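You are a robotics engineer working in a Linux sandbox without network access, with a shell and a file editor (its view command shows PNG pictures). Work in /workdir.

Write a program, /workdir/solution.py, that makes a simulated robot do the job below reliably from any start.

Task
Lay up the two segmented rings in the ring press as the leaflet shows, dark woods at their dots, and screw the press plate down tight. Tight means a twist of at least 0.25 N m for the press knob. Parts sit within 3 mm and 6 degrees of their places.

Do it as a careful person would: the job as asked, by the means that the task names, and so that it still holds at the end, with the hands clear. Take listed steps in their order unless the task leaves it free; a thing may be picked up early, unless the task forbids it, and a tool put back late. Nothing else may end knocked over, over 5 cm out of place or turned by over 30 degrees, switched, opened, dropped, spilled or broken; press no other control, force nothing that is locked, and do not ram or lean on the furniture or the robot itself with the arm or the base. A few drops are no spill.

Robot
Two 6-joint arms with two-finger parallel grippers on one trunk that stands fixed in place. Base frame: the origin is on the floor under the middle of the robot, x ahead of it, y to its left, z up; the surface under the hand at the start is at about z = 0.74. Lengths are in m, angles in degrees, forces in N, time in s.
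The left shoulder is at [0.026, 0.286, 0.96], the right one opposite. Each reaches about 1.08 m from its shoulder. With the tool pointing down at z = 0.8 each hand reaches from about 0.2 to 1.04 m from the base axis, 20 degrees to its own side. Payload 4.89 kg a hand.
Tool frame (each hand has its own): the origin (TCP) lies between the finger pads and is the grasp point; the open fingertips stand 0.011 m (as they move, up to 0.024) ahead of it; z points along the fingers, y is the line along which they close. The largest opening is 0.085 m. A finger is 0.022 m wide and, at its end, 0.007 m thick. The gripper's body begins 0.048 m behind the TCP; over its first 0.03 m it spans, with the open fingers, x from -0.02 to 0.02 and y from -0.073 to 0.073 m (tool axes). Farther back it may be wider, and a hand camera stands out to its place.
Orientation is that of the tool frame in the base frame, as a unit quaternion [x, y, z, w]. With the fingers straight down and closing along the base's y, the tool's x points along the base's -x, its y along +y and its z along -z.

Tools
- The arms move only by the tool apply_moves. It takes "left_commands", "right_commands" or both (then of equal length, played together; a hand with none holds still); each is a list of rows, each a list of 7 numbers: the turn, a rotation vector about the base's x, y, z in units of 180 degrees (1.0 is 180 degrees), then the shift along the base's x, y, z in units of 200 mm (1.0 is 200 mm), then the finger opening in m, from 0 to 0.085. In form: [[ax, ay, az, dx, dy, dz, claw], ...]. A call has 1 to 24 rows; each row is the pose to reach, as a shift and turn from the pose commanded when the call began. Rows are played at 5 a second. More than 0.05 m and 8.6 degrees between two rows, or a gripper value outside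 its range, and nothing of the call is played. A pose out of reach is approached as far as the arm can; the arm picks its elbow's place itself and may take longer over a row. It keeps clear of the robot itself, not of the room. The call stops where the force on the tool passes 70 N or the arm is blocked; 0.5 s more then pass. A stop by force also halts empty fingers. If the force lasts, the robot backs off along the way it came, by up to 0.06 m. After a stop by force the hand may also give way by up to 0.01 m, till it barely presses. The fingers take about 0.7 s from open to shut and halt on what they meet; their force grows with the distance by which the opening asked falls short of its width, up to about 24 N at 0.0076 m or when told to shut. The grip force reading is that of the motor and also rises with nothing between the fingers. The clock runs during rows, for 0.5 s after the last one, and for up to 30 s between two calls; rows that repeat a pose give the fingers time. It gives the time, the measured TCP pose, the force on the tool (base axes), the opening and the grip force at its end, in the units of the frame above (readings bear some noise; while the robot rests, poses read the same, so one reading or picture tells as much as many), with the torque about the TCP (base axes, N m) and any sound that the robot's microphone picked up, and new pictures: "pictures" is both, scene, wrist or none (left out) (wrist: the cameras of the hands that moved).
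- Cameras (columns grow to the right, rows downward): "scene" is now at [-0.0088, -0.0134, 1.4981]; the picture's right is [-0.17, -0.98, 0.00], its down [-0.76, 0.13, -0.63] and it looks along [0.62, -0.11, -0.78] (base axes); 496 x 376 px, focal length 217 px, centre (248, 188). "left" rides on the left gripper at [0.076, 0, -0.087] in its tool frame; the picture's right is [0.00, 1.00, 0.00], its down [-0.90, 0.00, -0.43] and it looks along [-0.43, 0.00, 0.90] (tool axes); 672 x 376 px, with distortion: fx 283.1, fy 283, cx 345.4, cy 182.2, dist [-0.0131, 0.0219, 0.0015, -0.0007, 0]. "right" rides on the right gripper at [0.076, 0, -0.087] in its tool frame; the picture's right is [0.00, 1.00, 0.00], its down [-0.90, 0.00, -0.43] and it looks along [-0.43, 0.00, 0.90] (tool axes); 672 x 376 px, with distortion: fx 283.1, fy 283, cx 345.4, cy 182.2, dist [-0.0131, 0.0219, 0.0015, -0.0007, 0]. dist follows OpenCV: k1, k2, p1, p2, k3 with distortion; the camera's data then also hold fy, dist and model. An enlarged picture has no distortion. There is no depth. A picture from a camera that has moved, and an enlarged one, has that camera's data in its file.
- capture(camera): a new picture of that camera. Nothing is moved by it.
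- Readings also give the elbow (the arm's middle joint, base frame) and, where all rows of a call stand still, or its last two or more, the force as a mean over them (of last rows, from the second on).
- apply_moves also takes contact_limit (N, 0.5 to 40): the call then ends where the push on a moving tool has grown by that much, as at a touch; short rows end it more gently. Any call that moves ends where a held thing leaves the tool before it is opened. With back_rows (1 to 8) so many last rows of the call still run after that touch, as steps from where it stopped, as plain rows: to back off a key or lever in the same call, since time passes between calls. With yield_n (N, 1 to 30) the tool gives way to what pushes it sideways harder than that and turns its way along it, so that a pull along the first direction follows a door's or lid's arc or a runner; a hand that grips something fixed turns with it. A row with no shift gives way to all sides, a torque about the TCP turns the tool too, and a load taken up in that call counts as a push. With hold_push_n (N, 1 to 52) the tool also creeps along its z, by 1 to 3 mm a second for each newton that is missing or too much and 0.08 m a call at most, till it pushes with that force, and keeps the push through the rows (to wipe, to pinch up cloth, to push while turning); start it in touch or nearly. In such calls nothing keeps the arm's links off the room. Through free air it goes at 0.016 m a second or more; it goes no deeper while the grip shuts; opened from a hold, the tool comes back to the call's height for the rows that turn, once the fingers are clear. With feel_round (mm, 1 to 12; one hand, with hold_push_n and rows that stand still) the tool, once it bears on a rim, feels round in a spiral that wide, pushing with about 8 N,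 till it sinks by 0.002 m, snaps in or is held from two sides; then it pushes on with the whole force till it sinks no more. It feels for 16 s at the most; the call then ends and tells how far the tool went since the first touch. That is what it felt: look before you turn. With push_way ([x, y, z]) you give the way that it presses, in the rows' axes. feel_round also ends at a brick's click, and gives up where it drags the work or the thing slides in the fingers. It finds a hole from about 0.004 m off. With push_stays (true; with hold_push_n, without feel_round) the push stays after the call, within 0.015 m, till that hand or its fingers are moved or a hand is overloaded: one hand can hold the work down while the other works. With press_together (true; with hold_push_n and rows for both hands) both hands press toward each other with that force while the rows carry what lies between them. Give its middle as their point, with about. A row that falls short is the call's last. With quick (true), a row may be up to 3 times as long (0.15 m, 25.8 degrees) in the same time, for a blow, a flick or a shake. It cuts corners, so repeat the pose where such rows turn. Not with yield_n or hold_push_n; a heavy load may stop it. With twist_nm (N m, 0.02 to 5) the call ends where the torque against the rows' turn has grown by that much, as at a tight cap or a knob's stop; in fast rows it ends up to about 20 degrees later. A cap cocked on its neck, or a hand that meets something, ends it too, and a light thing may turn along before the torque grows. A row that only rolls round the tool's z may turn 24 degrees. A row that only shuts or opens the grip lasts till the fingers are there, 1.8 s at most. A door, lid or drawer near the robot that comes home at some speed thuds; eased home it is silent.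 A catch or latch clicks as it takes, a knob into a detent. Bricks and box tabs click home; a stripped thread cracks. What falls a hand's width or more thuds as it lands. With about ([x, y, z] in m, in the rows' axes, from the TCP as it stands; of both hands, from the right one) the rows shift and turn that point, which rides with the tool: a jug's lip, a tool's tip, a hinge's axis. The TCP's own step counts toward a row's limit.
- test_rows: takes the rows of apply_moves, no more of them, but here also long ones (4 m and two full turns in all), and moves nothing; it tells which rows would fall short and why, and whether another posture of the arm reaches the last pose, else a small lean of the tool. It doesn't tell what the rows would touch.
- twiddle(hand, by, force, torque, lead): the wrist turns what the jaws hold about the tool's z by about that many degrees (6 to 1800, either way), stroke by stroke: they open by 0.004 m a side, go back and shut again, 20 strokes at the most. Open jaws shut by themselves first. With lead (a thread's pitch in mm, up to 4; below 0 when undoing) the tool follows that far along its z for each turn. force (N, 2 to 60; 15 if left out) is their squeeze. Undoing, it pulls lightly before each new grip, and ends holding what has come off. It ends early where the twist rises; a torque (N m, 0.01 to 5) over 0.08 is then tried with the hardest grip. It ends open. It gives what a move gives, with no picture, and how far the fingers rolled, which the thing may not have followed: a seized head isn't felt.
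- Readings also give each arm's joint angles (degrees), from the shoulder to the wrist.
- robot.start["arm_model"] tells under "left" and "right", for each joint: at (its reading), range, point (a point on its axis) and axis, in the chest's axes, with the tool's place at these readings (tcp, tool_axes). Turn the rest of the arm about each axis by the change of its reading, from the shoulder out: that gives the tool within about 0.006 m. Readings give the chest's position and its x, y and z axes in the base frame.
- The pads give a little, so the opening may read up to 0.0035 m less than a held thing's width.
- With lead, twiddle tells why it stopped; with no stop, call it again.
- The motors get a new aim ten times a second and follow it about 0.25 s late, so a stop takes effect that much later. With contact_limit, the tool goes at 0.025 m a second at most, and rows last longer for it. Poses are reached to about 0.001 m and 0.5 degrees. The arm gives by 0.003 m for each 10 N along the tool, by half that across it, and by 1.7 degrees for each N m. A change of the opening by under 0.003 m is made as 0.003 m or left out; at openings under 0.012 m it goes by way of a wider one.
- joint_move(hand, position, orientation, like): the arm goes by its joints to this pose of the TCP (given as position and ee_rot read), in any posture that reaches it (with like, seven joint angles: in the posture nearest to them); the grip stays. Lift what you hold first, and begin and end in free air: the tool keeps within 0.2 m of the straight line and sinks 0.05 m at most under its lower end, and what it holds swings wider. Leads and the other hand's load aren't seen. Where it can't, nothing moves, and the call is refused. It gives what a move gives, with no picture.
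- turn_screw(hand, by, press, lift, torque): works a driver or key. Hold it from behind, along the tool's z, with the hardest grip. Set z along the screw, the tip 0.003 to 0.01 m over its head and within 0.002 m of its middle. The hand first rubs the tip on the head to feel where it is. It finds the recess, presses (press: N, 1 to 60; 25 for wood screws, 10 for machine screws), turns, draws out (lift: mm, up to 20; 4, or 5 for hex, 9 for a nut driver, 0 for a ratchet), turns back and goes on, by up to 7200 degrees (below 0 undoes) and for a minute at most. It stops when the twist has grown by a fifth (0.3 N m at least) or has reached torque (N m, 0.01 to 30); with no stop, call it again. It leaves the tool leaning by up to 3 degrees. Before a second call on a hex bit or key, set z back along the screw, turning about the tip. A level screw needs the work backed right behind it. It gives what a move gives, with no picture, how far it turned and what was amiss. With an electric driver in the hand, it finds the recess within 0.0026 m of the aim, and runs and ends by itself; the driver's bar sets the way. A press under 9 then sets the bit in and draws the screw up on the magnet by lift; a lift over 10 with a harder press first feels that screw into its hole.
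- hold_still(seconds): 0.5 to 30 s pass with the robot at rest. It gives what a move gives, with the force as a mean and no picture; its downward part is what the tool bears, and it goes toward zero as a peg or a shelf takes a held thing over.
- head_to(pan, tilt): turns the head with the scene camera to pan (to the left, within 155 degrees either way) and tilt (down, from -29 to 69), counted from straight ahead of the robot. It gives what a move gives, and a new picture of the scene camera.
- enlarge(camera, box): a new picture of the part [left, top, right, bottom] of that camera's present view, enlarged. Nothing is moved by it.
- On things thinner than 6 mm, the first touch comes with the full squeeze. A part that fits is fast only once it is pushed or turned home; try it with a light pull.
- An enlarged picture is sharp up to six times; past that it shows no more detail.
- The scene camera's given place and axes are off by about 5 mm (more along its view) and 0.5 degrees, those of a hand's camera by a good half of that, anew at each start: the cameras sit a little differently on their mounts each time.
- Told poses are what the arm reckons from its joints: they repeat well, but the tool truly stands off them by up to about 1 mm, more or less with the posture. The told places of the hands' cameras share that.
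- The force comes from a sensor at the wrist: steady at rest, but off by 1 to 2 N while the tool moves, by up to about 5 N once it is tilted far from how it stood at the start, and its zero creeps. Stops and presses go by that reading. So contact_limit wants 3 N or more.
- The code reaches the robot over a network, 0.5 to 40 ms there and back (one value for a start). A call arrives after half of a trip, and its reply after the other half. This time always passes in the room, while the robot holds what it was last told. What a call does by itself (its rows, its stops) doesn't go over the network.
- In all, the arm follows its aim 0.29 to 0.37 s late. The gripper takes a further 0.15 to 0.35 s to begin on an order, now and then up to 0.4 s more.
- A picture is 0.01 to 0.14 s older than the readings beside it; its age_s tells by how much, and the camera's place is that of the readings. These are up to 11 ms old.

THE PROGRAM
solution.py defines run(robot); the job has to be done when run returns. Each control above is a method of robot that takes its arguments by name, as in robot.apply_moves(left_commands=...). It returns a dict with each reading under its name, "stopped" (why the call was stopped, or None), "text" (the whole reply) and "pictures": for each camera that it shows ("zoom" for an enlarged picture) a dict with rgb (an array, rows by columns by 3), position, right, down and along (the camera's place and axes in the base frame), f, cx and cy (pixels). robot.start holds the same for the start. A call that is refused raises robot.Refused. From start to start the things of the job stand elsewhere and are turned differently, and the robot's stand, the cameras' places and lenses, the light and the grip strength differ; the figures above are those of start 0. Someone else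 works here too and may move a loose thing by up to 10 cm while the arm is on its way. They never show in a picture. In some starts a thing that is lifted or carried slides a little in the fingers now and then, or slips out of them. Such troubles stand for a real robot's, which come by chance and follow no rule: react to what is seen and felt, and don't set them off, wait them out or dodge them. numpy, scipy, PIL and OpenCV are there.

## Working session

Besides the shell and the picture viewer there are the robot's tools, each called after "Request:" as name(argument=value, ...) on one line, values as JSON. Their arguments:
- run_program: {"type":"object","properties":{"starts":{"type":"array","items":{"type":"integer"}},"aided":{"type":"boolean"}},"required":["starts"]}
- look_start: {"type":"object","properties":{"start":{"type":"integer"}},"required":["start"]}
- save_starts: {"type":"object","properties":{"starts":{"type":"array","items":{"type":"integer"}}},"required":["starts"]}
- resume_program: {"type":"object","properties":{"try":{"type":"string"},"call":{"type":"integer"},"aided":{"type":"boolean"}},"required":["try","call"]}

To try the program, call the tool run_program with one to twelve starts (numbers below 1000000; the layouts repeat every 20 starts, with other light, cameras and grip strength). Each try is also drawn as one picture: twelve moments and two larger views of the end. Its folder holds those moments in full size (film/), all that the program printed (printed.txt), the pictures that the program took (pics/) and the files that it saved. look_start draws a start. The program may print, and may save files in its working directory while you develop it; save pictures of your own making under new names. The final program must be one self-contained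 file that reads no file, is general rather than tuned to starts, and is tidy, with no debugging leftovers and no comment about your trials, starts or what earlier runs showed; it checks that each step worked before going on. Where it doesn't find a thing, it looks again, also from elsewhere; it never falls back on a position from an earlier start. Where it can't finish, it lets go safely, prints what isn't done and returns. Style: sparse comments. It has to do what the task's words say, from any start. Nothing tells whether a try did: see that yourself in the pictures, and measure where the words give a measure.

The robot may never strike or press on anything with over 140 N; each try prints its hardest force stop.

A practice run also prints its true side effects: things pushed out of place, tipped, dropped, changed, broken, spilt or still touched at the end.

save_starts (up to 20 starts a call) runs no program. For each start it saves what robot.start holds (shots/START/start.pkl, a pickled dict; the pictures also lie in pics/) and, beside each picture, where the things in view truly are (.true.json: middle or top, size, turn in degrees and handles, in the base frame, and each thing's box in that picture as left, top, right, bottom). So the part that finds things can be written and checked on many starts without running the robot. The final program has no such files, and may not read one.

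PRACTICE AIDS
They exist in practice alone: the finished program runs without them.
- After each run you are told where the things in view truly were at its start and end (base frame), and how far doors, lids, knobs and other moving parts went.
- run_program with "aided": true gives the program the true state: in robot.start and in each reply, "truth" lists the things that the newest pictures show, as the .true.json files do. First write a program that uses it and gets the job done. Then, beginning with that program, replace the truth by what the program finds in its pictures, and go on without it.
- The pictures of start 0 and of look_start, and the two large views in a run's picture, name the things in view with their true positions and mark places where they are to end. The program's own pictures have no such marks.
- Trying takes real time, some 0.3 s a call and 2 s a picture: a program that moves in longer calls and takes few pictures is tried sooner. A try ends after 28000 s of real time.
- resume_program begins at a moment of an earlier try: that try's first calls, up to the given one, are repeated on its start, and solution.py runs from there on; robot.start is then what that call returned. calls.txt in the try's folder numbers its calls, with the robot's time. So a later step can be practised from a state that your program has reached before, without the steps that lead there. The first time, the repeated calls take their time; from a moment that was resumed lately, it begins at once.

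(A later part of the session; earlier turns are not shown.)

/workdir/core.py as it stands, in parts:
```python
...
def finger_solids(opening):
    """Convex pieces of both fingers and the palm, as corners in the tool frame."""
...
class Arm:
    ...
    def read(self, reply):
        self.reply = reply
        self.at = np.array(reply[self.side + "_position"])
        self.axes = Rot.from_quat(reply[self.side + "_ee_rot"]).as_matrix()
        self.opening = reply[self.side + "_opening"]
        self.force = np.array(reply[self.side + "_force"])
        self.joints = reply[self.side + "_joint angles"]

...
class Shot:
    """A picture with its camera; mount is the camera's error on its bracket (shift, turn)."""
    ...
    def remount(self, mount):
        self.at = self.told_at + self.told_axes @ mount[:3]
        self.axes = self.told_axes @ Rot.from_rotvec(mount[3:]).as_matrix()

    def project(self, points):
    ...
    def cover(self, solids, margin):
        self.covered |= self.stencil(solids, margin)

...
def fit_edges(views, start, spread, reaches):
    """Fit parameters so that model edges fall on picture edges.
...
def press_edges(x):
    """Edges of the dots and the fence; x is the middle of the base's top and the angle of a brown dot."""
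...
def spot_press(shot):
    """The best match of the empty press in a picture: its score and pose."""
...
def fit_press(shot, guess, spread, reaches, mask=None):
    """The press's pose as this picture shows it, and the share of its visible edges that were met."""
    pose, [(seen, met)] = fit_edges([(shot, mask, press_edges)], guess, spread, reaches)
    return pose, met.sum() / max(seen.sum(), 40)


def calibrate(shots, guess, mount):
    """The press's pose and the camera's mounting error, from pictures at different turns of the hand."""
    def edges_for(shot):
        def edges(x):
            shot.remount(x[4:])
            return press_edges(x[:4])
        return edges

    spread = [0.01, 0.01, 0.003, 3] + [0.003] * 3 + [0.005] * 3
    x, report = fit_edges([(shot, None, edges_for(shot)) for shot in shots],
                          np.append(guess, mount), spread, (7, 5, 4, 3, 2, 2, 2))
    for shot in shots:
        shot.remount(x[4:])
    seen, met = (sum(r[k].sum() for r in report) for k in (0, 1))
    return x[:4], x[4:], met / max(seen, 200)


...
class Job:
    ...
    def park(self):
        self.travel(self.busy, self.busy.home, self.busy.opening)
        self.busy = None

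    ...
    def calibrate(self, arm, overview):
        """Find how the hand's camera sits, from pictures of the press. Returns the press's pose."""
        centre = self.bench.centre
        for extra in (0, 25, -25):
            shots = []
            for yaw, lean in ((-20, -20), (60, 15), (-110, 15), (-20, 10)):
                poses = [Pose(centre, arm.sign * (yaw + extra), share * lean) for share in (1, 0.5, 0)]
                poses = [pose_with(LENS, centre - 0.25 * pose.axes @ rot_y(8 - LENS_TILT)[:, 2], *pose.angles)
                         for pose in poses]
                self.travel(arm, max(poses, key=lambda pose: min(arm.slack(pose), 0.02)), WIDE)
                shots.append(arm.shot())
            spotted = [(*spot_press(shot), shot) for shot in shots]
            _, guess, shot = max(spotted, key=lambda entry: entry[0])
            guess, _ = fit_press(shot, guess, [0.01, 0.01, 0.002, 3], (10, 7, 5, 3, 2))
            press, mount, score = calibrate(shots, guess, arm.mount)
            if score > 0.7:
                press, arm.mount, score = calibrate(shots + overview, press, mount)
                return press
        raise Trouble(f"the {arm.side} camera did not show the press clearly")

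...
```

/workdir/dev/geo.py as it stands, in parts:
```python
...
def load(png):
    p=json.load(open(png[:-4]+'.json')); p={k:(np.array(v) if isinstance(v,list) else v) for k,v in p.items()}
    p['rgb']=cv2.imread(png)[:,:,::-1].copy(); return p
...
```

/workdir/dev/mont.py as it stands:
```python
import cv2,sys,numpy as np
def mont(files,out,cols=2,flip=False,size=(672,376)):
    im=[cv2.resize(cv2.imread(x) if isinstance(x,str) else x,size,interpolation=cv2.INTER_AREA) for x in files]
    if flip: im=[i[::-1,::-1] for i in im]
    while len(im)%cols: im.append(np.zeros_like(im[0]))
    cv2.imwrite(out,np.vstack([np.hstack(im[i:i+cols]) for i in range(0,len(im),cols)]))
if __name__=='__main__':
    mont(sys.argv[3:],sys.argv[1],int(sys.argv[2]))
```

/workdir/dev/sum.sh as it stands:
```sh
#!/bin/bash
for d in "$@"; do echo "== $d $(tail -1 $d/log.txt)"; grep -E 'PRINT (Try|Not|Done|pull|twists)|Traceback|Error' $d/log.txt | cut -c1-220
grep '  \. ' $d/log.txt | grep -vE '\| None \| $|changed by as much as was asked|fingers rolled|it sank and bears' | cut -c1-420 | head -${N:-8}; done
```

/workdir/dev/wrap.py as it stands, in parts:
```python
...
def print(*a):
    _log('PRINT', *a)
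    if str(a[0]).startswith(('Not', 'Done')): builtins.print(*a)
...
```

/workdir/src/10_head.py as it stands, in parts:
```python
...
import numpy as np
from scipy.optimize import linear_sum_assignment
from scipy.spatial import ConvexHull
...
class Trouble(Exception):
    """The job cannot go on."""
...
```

Request:
run_program(starts=[1,2,3,4,5,6], aided=true)

```text
start 1: the program ran to its end; ended at 28 s after 20 calls; force stops 0; side effects: none; picture: runs/015_start1/film.png
truly, at the start (base frame, m): walnut segment middle [0.509, -0.053, 0.75], turned -98.0 degrees; walnut segment middle [0.694, -0.206, 0.75], turned 153.0 degrees; walnut segment middle [0.511, 0.304, 0.75], turned 36.0 degrees; walnut segment middle [0.608, -0.207, 0.75], turned 164.0 degrees; maple segment middle [0.52, 0.103, 0.75], turned 107.0 degrees; maple segment middle [0.673, 0.35, 0.75], turned -139.0 degrees; maple segment middle [0.414, -0.156, 0.75], turned 172.0 degrees; maple segment middle [0.391, 0.244, 0.75], turned -150.0 degrees; purpleheart segment middle [0.671, 0.226, 0.75], turned 153.0 degrees; purpleheart segment middle [0.683, -0.129, 0.75], turned 5.0 degrees; purpleheart segment middle [0.588, -0.118, 0.75], turned -177.0 degrees; purpleheart segment middle [0.785, -0.224, 0.75], turned 140.0 degrees; cherry segment middle [0.524, 0.191, 0.75], turned 164.0 degrees; cherry segment middle [0.754, -0.108, 0.75], turned 177.0 degrees; cherry segment middle [0.732, 0.197, 0.75], turned 178.0 degrees; cherry segment middle [0.735, 0.291, 0.75], turned 2.0 degrees
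truly, at the end (base frame, m): walnut segment middle [0.509, -0.053, 0.75], turned -98.0 degrees; walnut segment middle [0.694, -0.206, 0.75], turned 153.0 degrees; walnut segment middle [0.511, 0.304, 0.75], turned 36.0 degrees; walnut segment middle [0.608, -0.207, 0.75], turned 164.0 degrees; maple segment middle [0.52, 0.103, 0.75], turned 107.0 degrees; maple segment middle [0.673, 0.35, 0.75], turned -139.0 degrees; maple segment middle [0.414, -0.156, 0.75], turned 172.0 degrees; maple segment middle [0.391, 0.244, 0.75], turned -150.0 degrees; purpleheart segment middle [0.671, 0.226, 0.75], turned 153.0 degrees; purpleheart segment middle [0.683, -0.129, 0.75], turned 5.0 degrees; purpleheart segment middle [0.588, -0.118, 0.75], turned -177.0 degrees; purpleheart segment middle [0.785, -0.224, 0.75], turned 140.0 degrees; cherry segment middle [0.524, 0.191, 0.75], turned 164.0 degrees; cherry segment middle [0.754, -0.108, 0.75], turned 177.0 degrees; cherry segment middle [0.732, 0.197, 0.75], turned 178.0 degrees; cherry segment middle [0.735, 0.291, 0.75], turned 2.0 degrees
Not finished: 0.0853 is not a number from 0 to 0.085

start 2: the program ran to its end; ended at 145 s after 85 calls; force stops 0; side effects: none; picture: runs/015_start2/film.png
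truly, at the start (base frame, m): walnut segment middle [0.45, -0.08, 0.75], turned -144.0 degrees; walnut segment middle [0.674, -0.217, 0.75], turned -159.0 degrees; walnut segment middle [0.585, 0.217, 0.75], turned -8.0 degrees; walnut segment middle [0.504, -0.171, 0.75], turned 33.0 degrees; maple segment middle [0.486, 0.032, 0.75], turned 148.0 degrees; maple segment middle [0.655, 0.323, 0.75], turned -175.0 degrees; maple segment middle [0.353, -0.117, 0.75], turned 47.0 degrees; maple segment middle [0.561, 0.287, 0.75], turned -15.0 degrees; purpleheart segment middle [0.64, 0.212, 0.75], turned 167.0 degrees; purpleheart segment middle [0.533, -0.097, 0.75], turned -1.0 degrees; purpleheart segment middle [0.654, -0.133, 0.75], turned 48.0 degrees; purpleheart segment middle [0.84, -0.082, 0.75], turned 101.0 degrees; cherry segment middle [0.499, 0.196, 0.75], turned -30.0 degrees; cherry segment middle [0.759, -0.096, 0.75], turned 136.0 degrees; cherry segment middle [0.718, 0.215, 0.75], turned -158.0 degrees; cherry segment middle [0.719, 0.335, 0.75], turned 167.0 degrees
truly, at the end (base frame, m): walnut segment middle [0.719, 0.045, 0.768], turned 0.0 degrees; walnut segment middle [0.67, 0.094, 0.768], turned 90.0 degrees; walnut segment middle [0.583, 0.214, 0.75], turned -5.0 degrees; walnut segment middle [0.621, 0.045, 0.768], turned -180.0 degrees; maple segment middle [0.486, 0.032, 0.75], turned 148.0 degrees; maple segment middle [0.655, 0.323, 0.75], turned -175.0 degrees; maple segment middle [0.353, -0.117, 0.75], turned 47.0 degrees; maple segment middle [0.561, 0.287, 0.75], turned -15.0 degrees; purpleheart segment middle [0.64, 0.212, 0.75], turned 167.0 degrees; purpleheart segment middle [0.533, -0.097, 0.75], turned -1.0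 degrees; purpleheart segment middle [0.654, -0.133, 0.75], turned 48.0 degrees; purpleheart segment middle [0.84, -0.082, 0.75], turned 101.0 degrees; cherry segment middle [0.499, 0.196, 0.75], turned -30.0 degrees; cherry segment middle [0.759, -0.096, 0.75], turned 136.0 degrees; cherry segment middle [0.718, 0.215, 0.75], turned -158.0 degrees; cherry segment middle [0.719, 0.335, 0.75], turned 167.0 degrees
Not finished: a walnut slipped out

start 3: the program ran to its end; ended at 57 s after 37 calls; force stops 0; side effects: none; picture: runs/015_start3/film.png
truly, at the start (base frame, m): walnut segment middle [0.59, -0.079, 0.75], turned 16.0 degrees; walnut segment middle [0.755, -0.324, 0.75], turned -104.0 degrees; walnut segment middle [0.616, 0.237, 0.75], turned -83.0 degrees; walnut segment middle [0.604, -0.217, 0.75], turned 14.0 degrees; maple segment middle [0.609, 0.043, 0.75], turned -78.0 degrees; maple segment middle [0.753, 0.246, 0.75], turned -172.0 degrees; maple segment middle [0.564, -0.288, 0.75], turned -52.0 degrees; maple segment middle [0.614, 0.124, 0.75], turned 177.0 degrees; purpleheart segment middle [0.762, 0.114, 0.75], turned -174.0 degrees; purpleheart segment middle [0.761, -0.213, 0.75], turned -1.0 degrees; purpleheart segment middle [0.673, -0.211, 0.75], turned 122.0 degrees; purpleheart segment middle [0.837, -0.294, 0.75], turned -164.0 degrees; cherry segment middle [0.68, 0.16, 0.75], turned -128.0 degrees; cherry segment middle [0.844, -0.209, 0.75], turned -27.0 degrees; cherry segment middle [0.926, -0.001, 0.75], turned -176.0 degrees; cherry segment middle [0.808, 0.239, 0.75], turned 169.0 degrees
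truly, at the end (base frame, m): walnut segment middle [0.59, -0.079, 0.75], turned 16.0 degrees; walnut segment middle [0.755, -0.324, 0.75], turned -104.0 degrees; walnut segment middle [0.604, -0.217, 0.75], turned 14.0 degrees; maple segment middle [0.609, 0.043, 0.75], turned -78.0 degrees; maple segment middle [0.753, 0.246, 0.75], turned -172.0 degrees; maple segment middle [0.564, -0.288, 0.75], turned -52.0 degrees; maple segment middle [0.614, 0.124, 0.75], turned 177.0 degrees; purpleheart segment middle [0.762, 0.114, 0.75], turned -174.0 degrees; purpleheart segment middle [0.761, -0.213, 0.75], turned -1.0 degrees; purpleheart segment middle [0.673, -0.211, 0.75], turned 122.0 degrees; purpleheart segment middle [0.837, -0.294, 0.75], turned -164.0 degrees; cherry segment middle [0.68, 0.16, 0.75], turned -128.0 degrees; cherry segment middle [0.844, -0.209, 0.75], turned -27.0 degrees; cherry segment middle [0.926, -0.001, 0.75], turned -176.0 degrees; cherry segment middle [0.808, 0.239, 0.75], turned 169.0 degrees; press plate middle [0.945, 0.145, 0.755], turned -90.0 degrees
Not finished: the left camera did not show the press clearly

start 4: the program ran to its end; ended at 28 s after 20 calls; force stops 0; side effects: none; picture: runs/015_start4/film.png
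truly, at the start (base frame, m): walnut segment middle [0.666, -0.108, 0.75], turned 1.0 degrees; walnut segment middle [0.879, -0.242, 0.75], turned 56.0 degrees; walnut segment middle [0.631, 0.249, 0.75], turned -85.0 degrees; walnut segment middle [0.778, -0.243, 0.75], turned -62.0 degrees; maple segment middle [0.589, 0.12, 0.75], turned -86.0 degrees; maple segment middle [0.771, 0.301, 0.75], turned 102.0 degrees; maple segment middle [0.599, -0.19, 0.75], turned 163.0 degrees; maple segment middle [0.585, 0.184, 0.75], turned -71.0 degrees; purpleheart segment middle [0.782, 0.196, 0.75], turned -175.0 degrees; purpleheart segment middle [0.764, -0.103, 0.75], turned -1.0 degrees; purpleheart segment middle [0.615, 0.0, 0.75], turned -16.0 degrees; purpleheart segment middle [0.892, -0.151, 0.75], turned 26.0 degrees; cherry segment middle [0.73, 0.208, 0.75], turned -170.0 degrees; cherry segment middle [0.833, -0.082, 0.75], turned -113.0 degrees; cherry segment middle [0.828, 0.2, 0.75], turned 173.0 degrees; cherry segment middle [0.832, 0.342, 0.75], turned -5.0 degrees
truly, at the end (base frame, m): walnut segment middle [0.666, -0.108, 0.75], turned 1.0 degrees; walnut segment middle [0.879, -0.242, 0.75], turned 56.0 degrees; walnut segment middle [0.778, -0.243, 0.75], turned -62.0 degrees; maple segment middle [0.589, 0.12, 0.75], turned -86.0 degrees; maple segment middle [0.771, 0.301, 0.75], turned 102.0 degrees; maple segment middle [0.599, -0.19, 0.75], turned 163.0 degrees; maple segment middle [0.585, 0.184, 0.75], turned -71.0 degrees; purpleheart segment middle [0.782, 0.196, 0.75], turned -175.0 degrees; purpleheart segment middle [0.764, -0.103, 0.75], turned -1.0 degrees; purpleheart segment middle [0.615, 0.0, 0.75], turned -16.0 degrees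; purpleheart segment middle [0.892, -0.151, 0.75], turned 26.0 degrees; cherry segment middle [0.73, 0.208, 0.75], turned -170.0 degrees; cherry segment middle [0.833, -0.082, 0.75], turned -113.0 degrees; cherry segment middle [0.828, 0.2, 0.75], turned 173.0 degrees; cherry segment middle [0.832, 0.342, 0.75], turned -5.0 degrees; press plate middle [0.936, 0.211, 0.755], turned -172.0 degrees
Not finished: 0.0853 is not a number from 0 to 0.085

start 5: the program ran to its end; ended at 642 s after 305 calls; force stops 0; side effects: none; picture: runs/015_start5/film.png
truly, at the start (base frame, m): walnut segment middle [0.322, -0.181, 0.75], turned 77.0 degrees; walnut segment middle [0.665, -0.224, 0.75], turned 64.0 degrees; walnut segment middle [0.427, 0.158, 0.75], turned 31.0 degrees; walnut segment middle [0.443, -0.265, 0.75], turned 169.0 degrees; maple segment middle [0.489, 0.218, 0.75], turned -11.0 degrees; maple segment middle [0.612, 0.22, 0.75], turned -178.0 degrees; maple segment middle [0.359, -0.248, 0.75], turned -117.0 degrees; maple segment middle [0.407, 0.285, 0.75], turned -76.0 degrees; purpleheart segment middle [0.566, 0.121, 0.75], turned 177.0 degrees; purpleheart segment middle [0.596, -0.231, 0.75], turned -30.0 degrees; purpleheart segment middle [0.429, -0.132, 0.75], turned -65.0 degrees; purpleheart segment middle [0.79, -0.207, 0.75], turned -5.0 degrees; cherry segment middle [0.435, 0.026, 0.75], turned -29.0 degrees; cherry segment middle [0.799, -0.115, 0.75], turned 18.0 degrees; cherry segment middle [0.63, 0.111, 0.75], turned 109.0 degrees; cherry segment middle [0.67, 0.198, 0.75], turned 2.0 degrees
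truly, at the end (base frame, m): walnut segment middle [0.571, -0.055, 0.768], turned -180.0 degrees; walnut segment middle [0.62, -0.104, 0.768], turned -90.0 degrees; maple segment middle [0.585, -0.09, 0.768], turned -135.0 degrees; purpleheart segment middle [0.569, -0.076, 0.788], turned -157.0 degrees; purpleheart segment middle [0.641, -0.106, 0.788], turned -68.0 degrees; purpleheart segment middle [0.599, -0.004, 0.788], turned 112.0 degrees; cherry segment middle [0.641, -0.003, 0.788], turned 67.0 degrees; cherry segment middle [0.599, -0.107, 0.788], turned -112.0 degrees; cherry segment middle [0.569, -0.034, 0.788], turned 158.0 degrees; press plate middle [0.621, -0.055, 0.813], turned -100.0 degrees; nylon washer middle [0.62, -0.055, 0.832], turned 161.0 degrees; press knob middle [0.62, -0.055, 0.849], turned 18.0 degrees; walnut spacer middle [0.535, 0.425, 0.786], turned -90.0 degrees; walnut spacer middle [0.535, 0.475, 0.786], turned -90.0 degrees; walnut spacer middle [0.535, 0.375, 0.786], turned -90.0 degrees; walnut spacer middle [0.535, 0.325, 0.786], turned -90.0 degrees

start 6: the program ran to its end; ended at 28 s after 20 calls; force stops 0; side effects: none; picture: runs/015_start6/film.png
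truly, at the start (base frame, m): walnut segment middle [0.449, -0.072, 0.75], turned 99.0 degrees; walnut segment middle [0.487, -0.283, 0.75], turned 165.0 degrees; walnut segment middle [0.476, 0.31, 0.75], turned 5.0 degrees; walnut segment middle [0.562, -0.298, 0.75], turned 179.0 degrees; maple segment middle [0.501, 0.227, 0.75], turned -79.0 degrees; maple segment middle [0.618, 0.237, 0.75], turned 171.0 degrees; maple segment middle [0.418, -0.296, 0.75], turned 100.0 degrees; maple segment middle [0.399, 0.103, 0.75], turned 174.0 degrees; purpleheart segment middle [0.597, 0.141, 0.75], turned -114.0 degrees; purpleheart segment middle [0.611, -0.163, 0.75], turned -10.0 degrees; purpleheart segment middle [0.518, -0.154, 0.75], turned -174.0 degrees; purpleheart segment middle [0.753, -0.209, 0.75], turned 117.0 degrees; cherry segment middle [0.464, 0.148, 0.75], turned -103.0 degrees; cherry segment middle [0.673, -0.155, 0.75], turned 178.0 degrees; cherry segment middle [0.784, 0.047, 0.75], turned 172.0 degrees; cherry segment middle [0.677, 0.176, 0.75], turned -21.0 degrees
truly, at the end (base frame, m): walnut segment middle [0.449, -0.072, 0.75], turned 99.0 degrees; walnut segment middle [0.487, -0.283, 0.75], turned 165.0 degrees; walnut segment middle [0.476, 0.31, 0.75], turned 5.0 degrees; walnut segment middle [0.562, -0.298, 0.75], turned 179.0 degrees; maple segment middle [0.501, 0.227, 0.75], turned -79.0 degrees; maple segment middle [0.618, 0.237, 0.75], turned 171.0 degrees; maple segment middle [0.418, -0.296, 0.75], turned 100.0 degrees; maple segment middle [0.399, 0.103, 0.75], turned 174.0 degrees; purpleheart segment middle [0.597, 0.141, 0.75], turned -114.0 degrees; purpleheart segment middle [0.611, -0.163, 0.75], turned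 -10.0 degrees; purpleheart segment middle [0.518, -0.154, 0.75], turned -174.0 degrees; purpleheart segment middle [0.753, -0.209, 0.75], turned 117.0 degrees; cherry segment middle [0.464, 0.148, 0.75], turned -103.0 degrees; cherry segment middle [0.673, -0.155, 0.75], turned 178.0 degrees; cherry segment middle [0.784, 0.047, 0.75], turned 172.0 degrees; cherry segment middle [0.677, 0.176, 0.75], turned -21.0 degrees
Not finished: 0.0851 is not a number from 0 to 0.085
```

```bash
cd /workdir; dev/sum.sh runs/015_start{2,5}; tail -9 runs/015_start2/log.txt | cut -c1-200; echo; grep -v '  \. ' runs/015_start3/log.txt | cut -c1-200; grep -E 'seat' runs/015_start5/log.txt | awk '{printf "%s %s | ", $5, $NF}'; grep inspect runs/015_start5/log.txt | awk '{print $NF}' | sort | head -8 | xargs; python dev/mont.py pics/m.png 3 $(ls runs/015_start3/pics/*left.png | sed -n '2,10p')
```

```text
== runs/015_start2 [85 145s] END cpu 11.752488694
[85 145s] PRINT Not finished: a walnut slipped out
[85 145s]   . apply_moves {'left_commands': 15} [0.5575 0.1753 0.8241] F [-1.7  2.1 -0.4] o 0.0 | stopped in row 4 (left hand): the held thing left the tool; the commanded pose is now the measured one | stopped in row 4 (left hand): the held thing left the tool; the commanded pose is now the measured one
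== runs/015_start5 [305 642s] END cpu 21.615737284
[293 471s] PRINT pull 0.0 [-0.6  2.5 -6.6]
[301 637s] PRINT twists [0.54, 0.58, 0.69]
[78 134s]   . apply_moves {'right_commands': 20} [ 0.472  -0.331   1.0544] F [-0.2 -0.4  0.5] o 0.0316 | None | 
[79 136s]   . apply_moves {'right_commands': 6} [ 0.42   -0.4499  1.1003] F [-0.3  0.1 -0.1] o 0.0316 | None | 
[80 139s]   . apply_moves {'left_commands': 15} [0.5832 0.2073 0.8056] F [-1.8  2.  -0.3] o 0.0401 | None | 
[82 140s]   . apply_moves {'left_commands': 1} [0.5831 0.2076 0.8056] F [-1.5  1.8 -1. ] o 0.0401 | None | 
[83 142s]   . apply_moves {'left_commands': 1, 'contact_limit': 5.0} [0.5832 0.2076 0.7741] F [-1.4  1.7 -0.3] o 0.0401 | None | 
[84 144s]   . apply_moves {'left_commands': 1} [0.5832 0.2076 0.774 ] F [-1.5  1.5 -0.1] o 0.0258 | None | 
[85 145s]   . apply_moves {'left_commands': 15} [0.5575 0.1753 0.8241] F [-1.7  2.1 -0.4] o 0.0 | stopped in row 4 (left hand): the held thing left the tool; the commanded pose is now the measured one
[85 145s] PRINT Not finished: a walnut slipped out
[85 145s] END cpu 11.752488694

[19 27s] press [ 1.8  0.  -3.7] -0.18 score 0.89
[28 42s] press [ 1.  -0.1 -5.9] -0.17 score 0.89
[37 57s] press [-0.3 -0.2 -6.6] -0.13 score 0.9
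[37 57s] PRINT Not finished: the left camera did not show the press clearly
[37 57s] END cpu 4.009602698999999
walnut 0.1506] | walnut -0.6033] | walnut -0.8116] | walnut 0.1694] | maple 0.3029] | maple -0.3221] | maple 0.3361] | maple -0.3643] | purpleheart 0.1885] | purpleheart -0.5188] | purpleheart -0.4123] | purpleheart 0.0338] | cherry ] | cherry 0.0367] | cherry 0.2936] | cherry -0.0684] | plate 0.2927] | washer -0.0343] | knob 0.8213] | 0.0 0.0 0.0 0.0 0.0 0.0 0.0 0.0
```

View /workdir/pics/m.png

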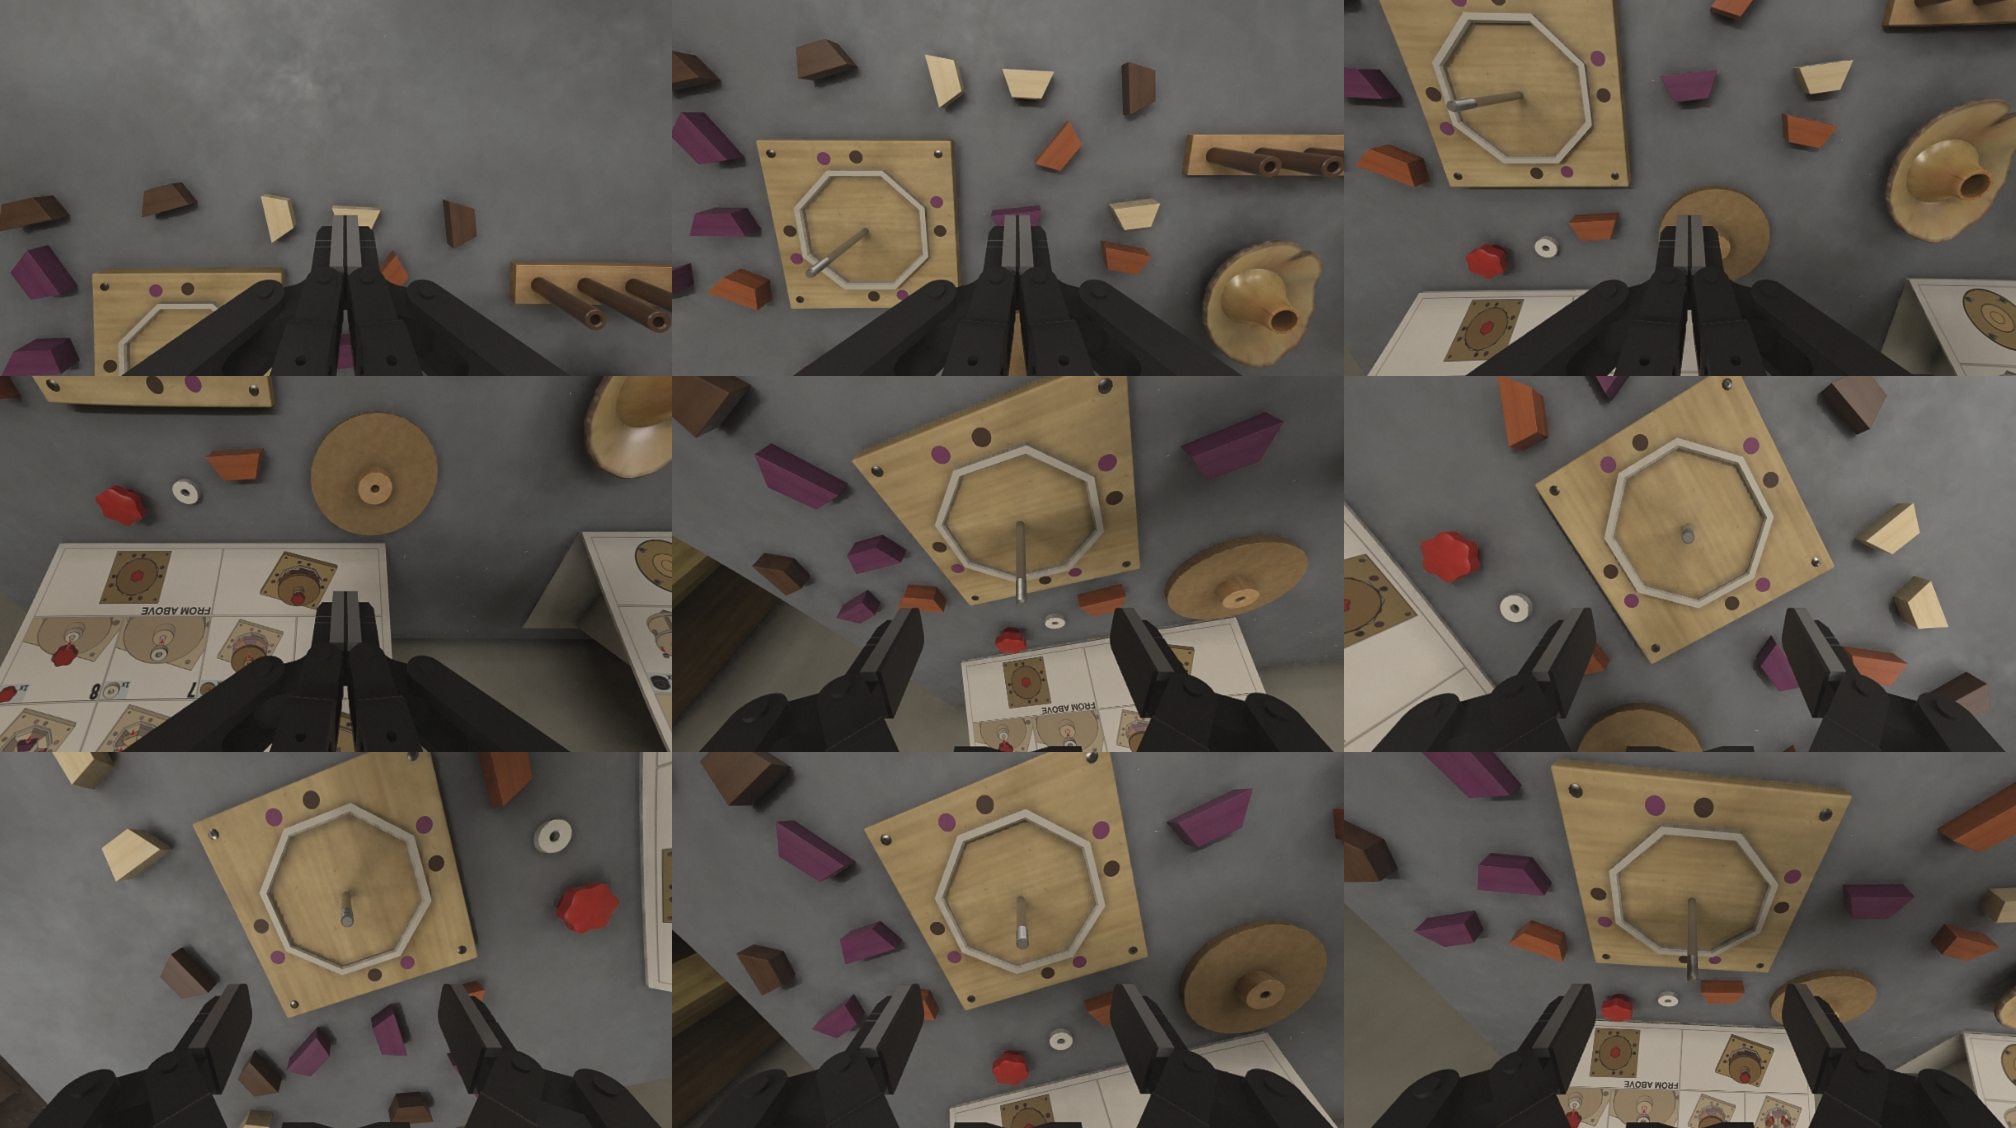

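```bash
cd /workdir; grep -E 'inspect' runs/015_start5/log.txt | sed -n '1,24p' | cut -c1-90; python - <<'EOF'
p='/workdir/src/30_shot.py'; s=open(p).read()
s=s[:s.index("def calibrate(")]+'''def calibrate(close, far):
    """The press's pose and the camera's mounting error, from pictures at different turns and places of the hand."""
    sightings = []
    for shot in close:
        pose, score = fit_press(shot, spot_press(shot)[1], [0.01, 0.01, 0.005, 3], (10, 7, 5, 4, 3, 2, 2))
        if score > 0.7:
            sightings.append((shot, pose, shot.project(press_edges(pose)[::8, 0])))
    if len(sightings) < 3:
        return None, None, 0.0

    def edges_for(shot):
        def edges(x):
            shot.remount(x[4:])
            return press_edges(x[:4])
        return edges

    def misfit(x):
        gaps = [shot.project(edges_for(shot)(x)[::8, 0]) - uv for shot, _, uv in sightings]
        return np.append(gaps, x[4:] / spread[4:])

    spread = np.array([0.01, 0.01, 0.003, 3] + [0.003] * 3 + [0.005] * 3)
    x = least_squares(misfit, np.append(sightings[0][1], np.zeros(6)), x_scale=spread, loss="soft_l1").x
    for shots in (close, close + far):
        x, report = fit_edges([(shot, None, edges_for(shot)) for shot in shots], x, spread, (4, 3, 2, 2))
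    for shot in close + far:
        shot.remount(x[4:])
    seen, met = (sum(entry[k].sum() for entry in report[:len(close)]) for k in (0, 1))
    return x[:4], x[4:], met / max(seen, 200)
'''
open(p,'w').write(s)
p='/workdir/src/10_head.py'; s=open(p).read()
s=s.replace("import linear_sum_assignment","import least_squares, linear_sum_assignment"); open(p,'w').write(s)
p='/workdir/src/70_job.py'; s=open(p).read()
old=s[s.index("            spotted = ["):s.index('        raise Trouble(f"the {arm.side} camera')]
s=s.replace(old,'''            press, mount, score = calibrate(shots, overview)
            if score > 0.7:
                arm.mount = mount
                return press
''')
s=s.replace("self.busy.home, self.busy.opening)","self.busy.home, self.busy.grip)")
open(p,'w').write(s)
EOF
cat src/*.py > core.py; cat > dev/t_cal.py <<'EOF'
import sys; sys.path[:0]=['/workdir','/workdir/dev']
import core as S, geo, glob, numpy as np, time
from scipy.spatial.transform import Rotation as Rot
np.set_printoptions(precision=4,suppress=True,linewidth=170)
def shot(f,opening,mount=np.zeros(6)):
    p=geo.load(f); sh=S.Shot(p,mount)
    A=sh.told_axes@np.array([[0,1,0],[-.9018,0,-.4321],[-.4321,0,.9018]]); at=sh.told_at-A@S.LENS
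    sh.cover([at+s@A.T for s in S.finger_solids(opening)],0.002); sh.hand=(at,A); return sh
if __name__=='__main__':
  for d in sys.argv[1:]:
    for side in ('left','right'):
        F=sorted(glob.glob(f'{d}/pics/*{side}.png'))[1:9]
        if len(F)<8: continue
        t=time.time(); r=S.calibrate([shot(f,.085) for f in F[4:]],[shot(f,0) for f in F[:4]]); print(d,side,*r,round(time.time()-t,1))
EOF
python dev/t_cal.py runs/015_start* runs/010_start0
```

```text
[49 79s] PRINT   inspect walnut [0.  0.2 0. ] 0.2 0.95
[61 97s] PRINT   inspect walnut [0.  0.2 0. ] 0.2 0.0
[61 97s] PRINT   inspect walnut [-0.8 -0.3  0. ] 0.0 1.0
[73 115s] PRINT   inspect walnut [-0.2  0.2  0. ] 0.2 0.78
[73 115s] PRINT   inspect walnut [-0.8 -0.3  0. ] 0.0 0.0
[73 115s] PRINT   inspect walnut [ 0.4 -0.1  0. ] -1.9 0.72
[86 134s] PRINT   inspect walnut [-0.2  0.2  0. ] 0.2 0.0
[86 134s] PRINT   inspect walnut [-0.6 -0.3  0. ] -0.4 0.79
[86 134s] PRINT   inspect walnut [ 0.2 -0.5  0. ] 0.5 0.81
[86 134s] PRINT   inspect walnut [ 0.  -0.1  0. ] 0.0 0.72
[99 153s] PRINT   inspect walnut [0.  0.2 0. ] 0.2 0.64
[99 153s] PRINT   inspect walnut [ 0.2 -0.9  0. ] -0.1 0.55
[99 153s] PRINT   inspect walnut [ 0.2 -0.6  0. ] 1.6 0.11
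[99 153s] PRINT   inspect walnut [ 0.1 -0.4  0. ] -0.2 0.88
[99 153s] PRINT   inspect maple [ 0.1 -0.3  0. ] -0.1 1.0
[114 181s] PRINT   inspect walnut [ 0.1 -0.9  0. ] 0.1 0.63
[114 181s] PRINT   inspect walnut [-0.9 -0.3  0. ] -1.2 0.11
[114 181s] PRINT   inspect walnut [ 0.1 -0.4  0. ] -0.5 0.93
[114 181s] PRINT   inspect walnut [-0.4 -0.   0. ] 0.3 0.71
[114 181s] PRINT   inspect maple [ 0.5 -1.3  0. ] -0.6 0.17
[114 181s] PRINT   inspect maple [-0.  -0.3  0. ] -0.0 1.0
[128 204s] PRINT   inspect walnut [ 0.  -0.8  0. ] -0.3 0.28
[128 204s] PRINT   inspect walnut [-0.4 -0.9  0. ] -0.4 0.92
[128 204s] PRINT   inspect walnut [-0.1  0.   0. ] -0.4 0.74
runs/015_start1 left [ 0.6693  0.0448  0.7566 -0.0895] [-0.0029  0.0025 -0.0015  0.0007  0.0067  0.0018] 0.8917410714285714 1.3
runs/015_start2 left [ 0.6702  0.0459  0.7568 -0.006 ] [-0.0005 -0.0013  0.0012 -0.0012 -0.0013  0.0049] 0.8850446428571429 1.2
runs/015_start2 right [ 0.6709  0.0459  0.7588 -0.0012] [ 0.003  -0.003  -0.0018 -0.0033 -0.0087  0.0005] 0.8861607142857143 1.3
runs/015_start3 left [ 0.7708 -0.0551  0.7574 -0.0444] [-0.0018 -0.0024 -0.0069 -0.0007  0.0084  0.0007] 0.8839285714285714 1.3
runs/015_start4 left [ 0.7697  0.0427  0.757  -0.1387] [ 0.0019 -0.0001  0.0007 -0.0018  0.0014  0.0012] 0.90625 1.3
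runs/015_start5 left [ 0.6198 -0.0555  0.7581 -0.005 ] [-0.003  -0.0016  0.0004  0.001   0.0042  0.0037] 0.8839285714285714 1.3
runs/015_start5 right [ 0.6195 -0.0545  0.7582 -0.0102] [-0.0012  0.0015 -0.0054 -0.0022 -0.0047  0.0005] 0.8962053571428571 1.3
runs/015_start6 left [ 0.6205 -0.0056  0.7584 -0.0264] [-0.002   0.0001 -0.0005 -0.0019 -0.0001  0.    ] 0.8816964285714286 1.3
runs/010_start0 left [ 0.6705 -0.105   0.7574 -0.0596] [-0.0018  0.0008 -0.0049  0.0015  0.0045 -0.001 ] 0.8850446428571429 1.3
runs/010_start0 right [ 0.6712 -0.105   0.7586 -0.0444] [ 0.0002  0.0039 -0.0024  0.004  -0.003  -0.    ] 0.9006696428571429 1.2
```

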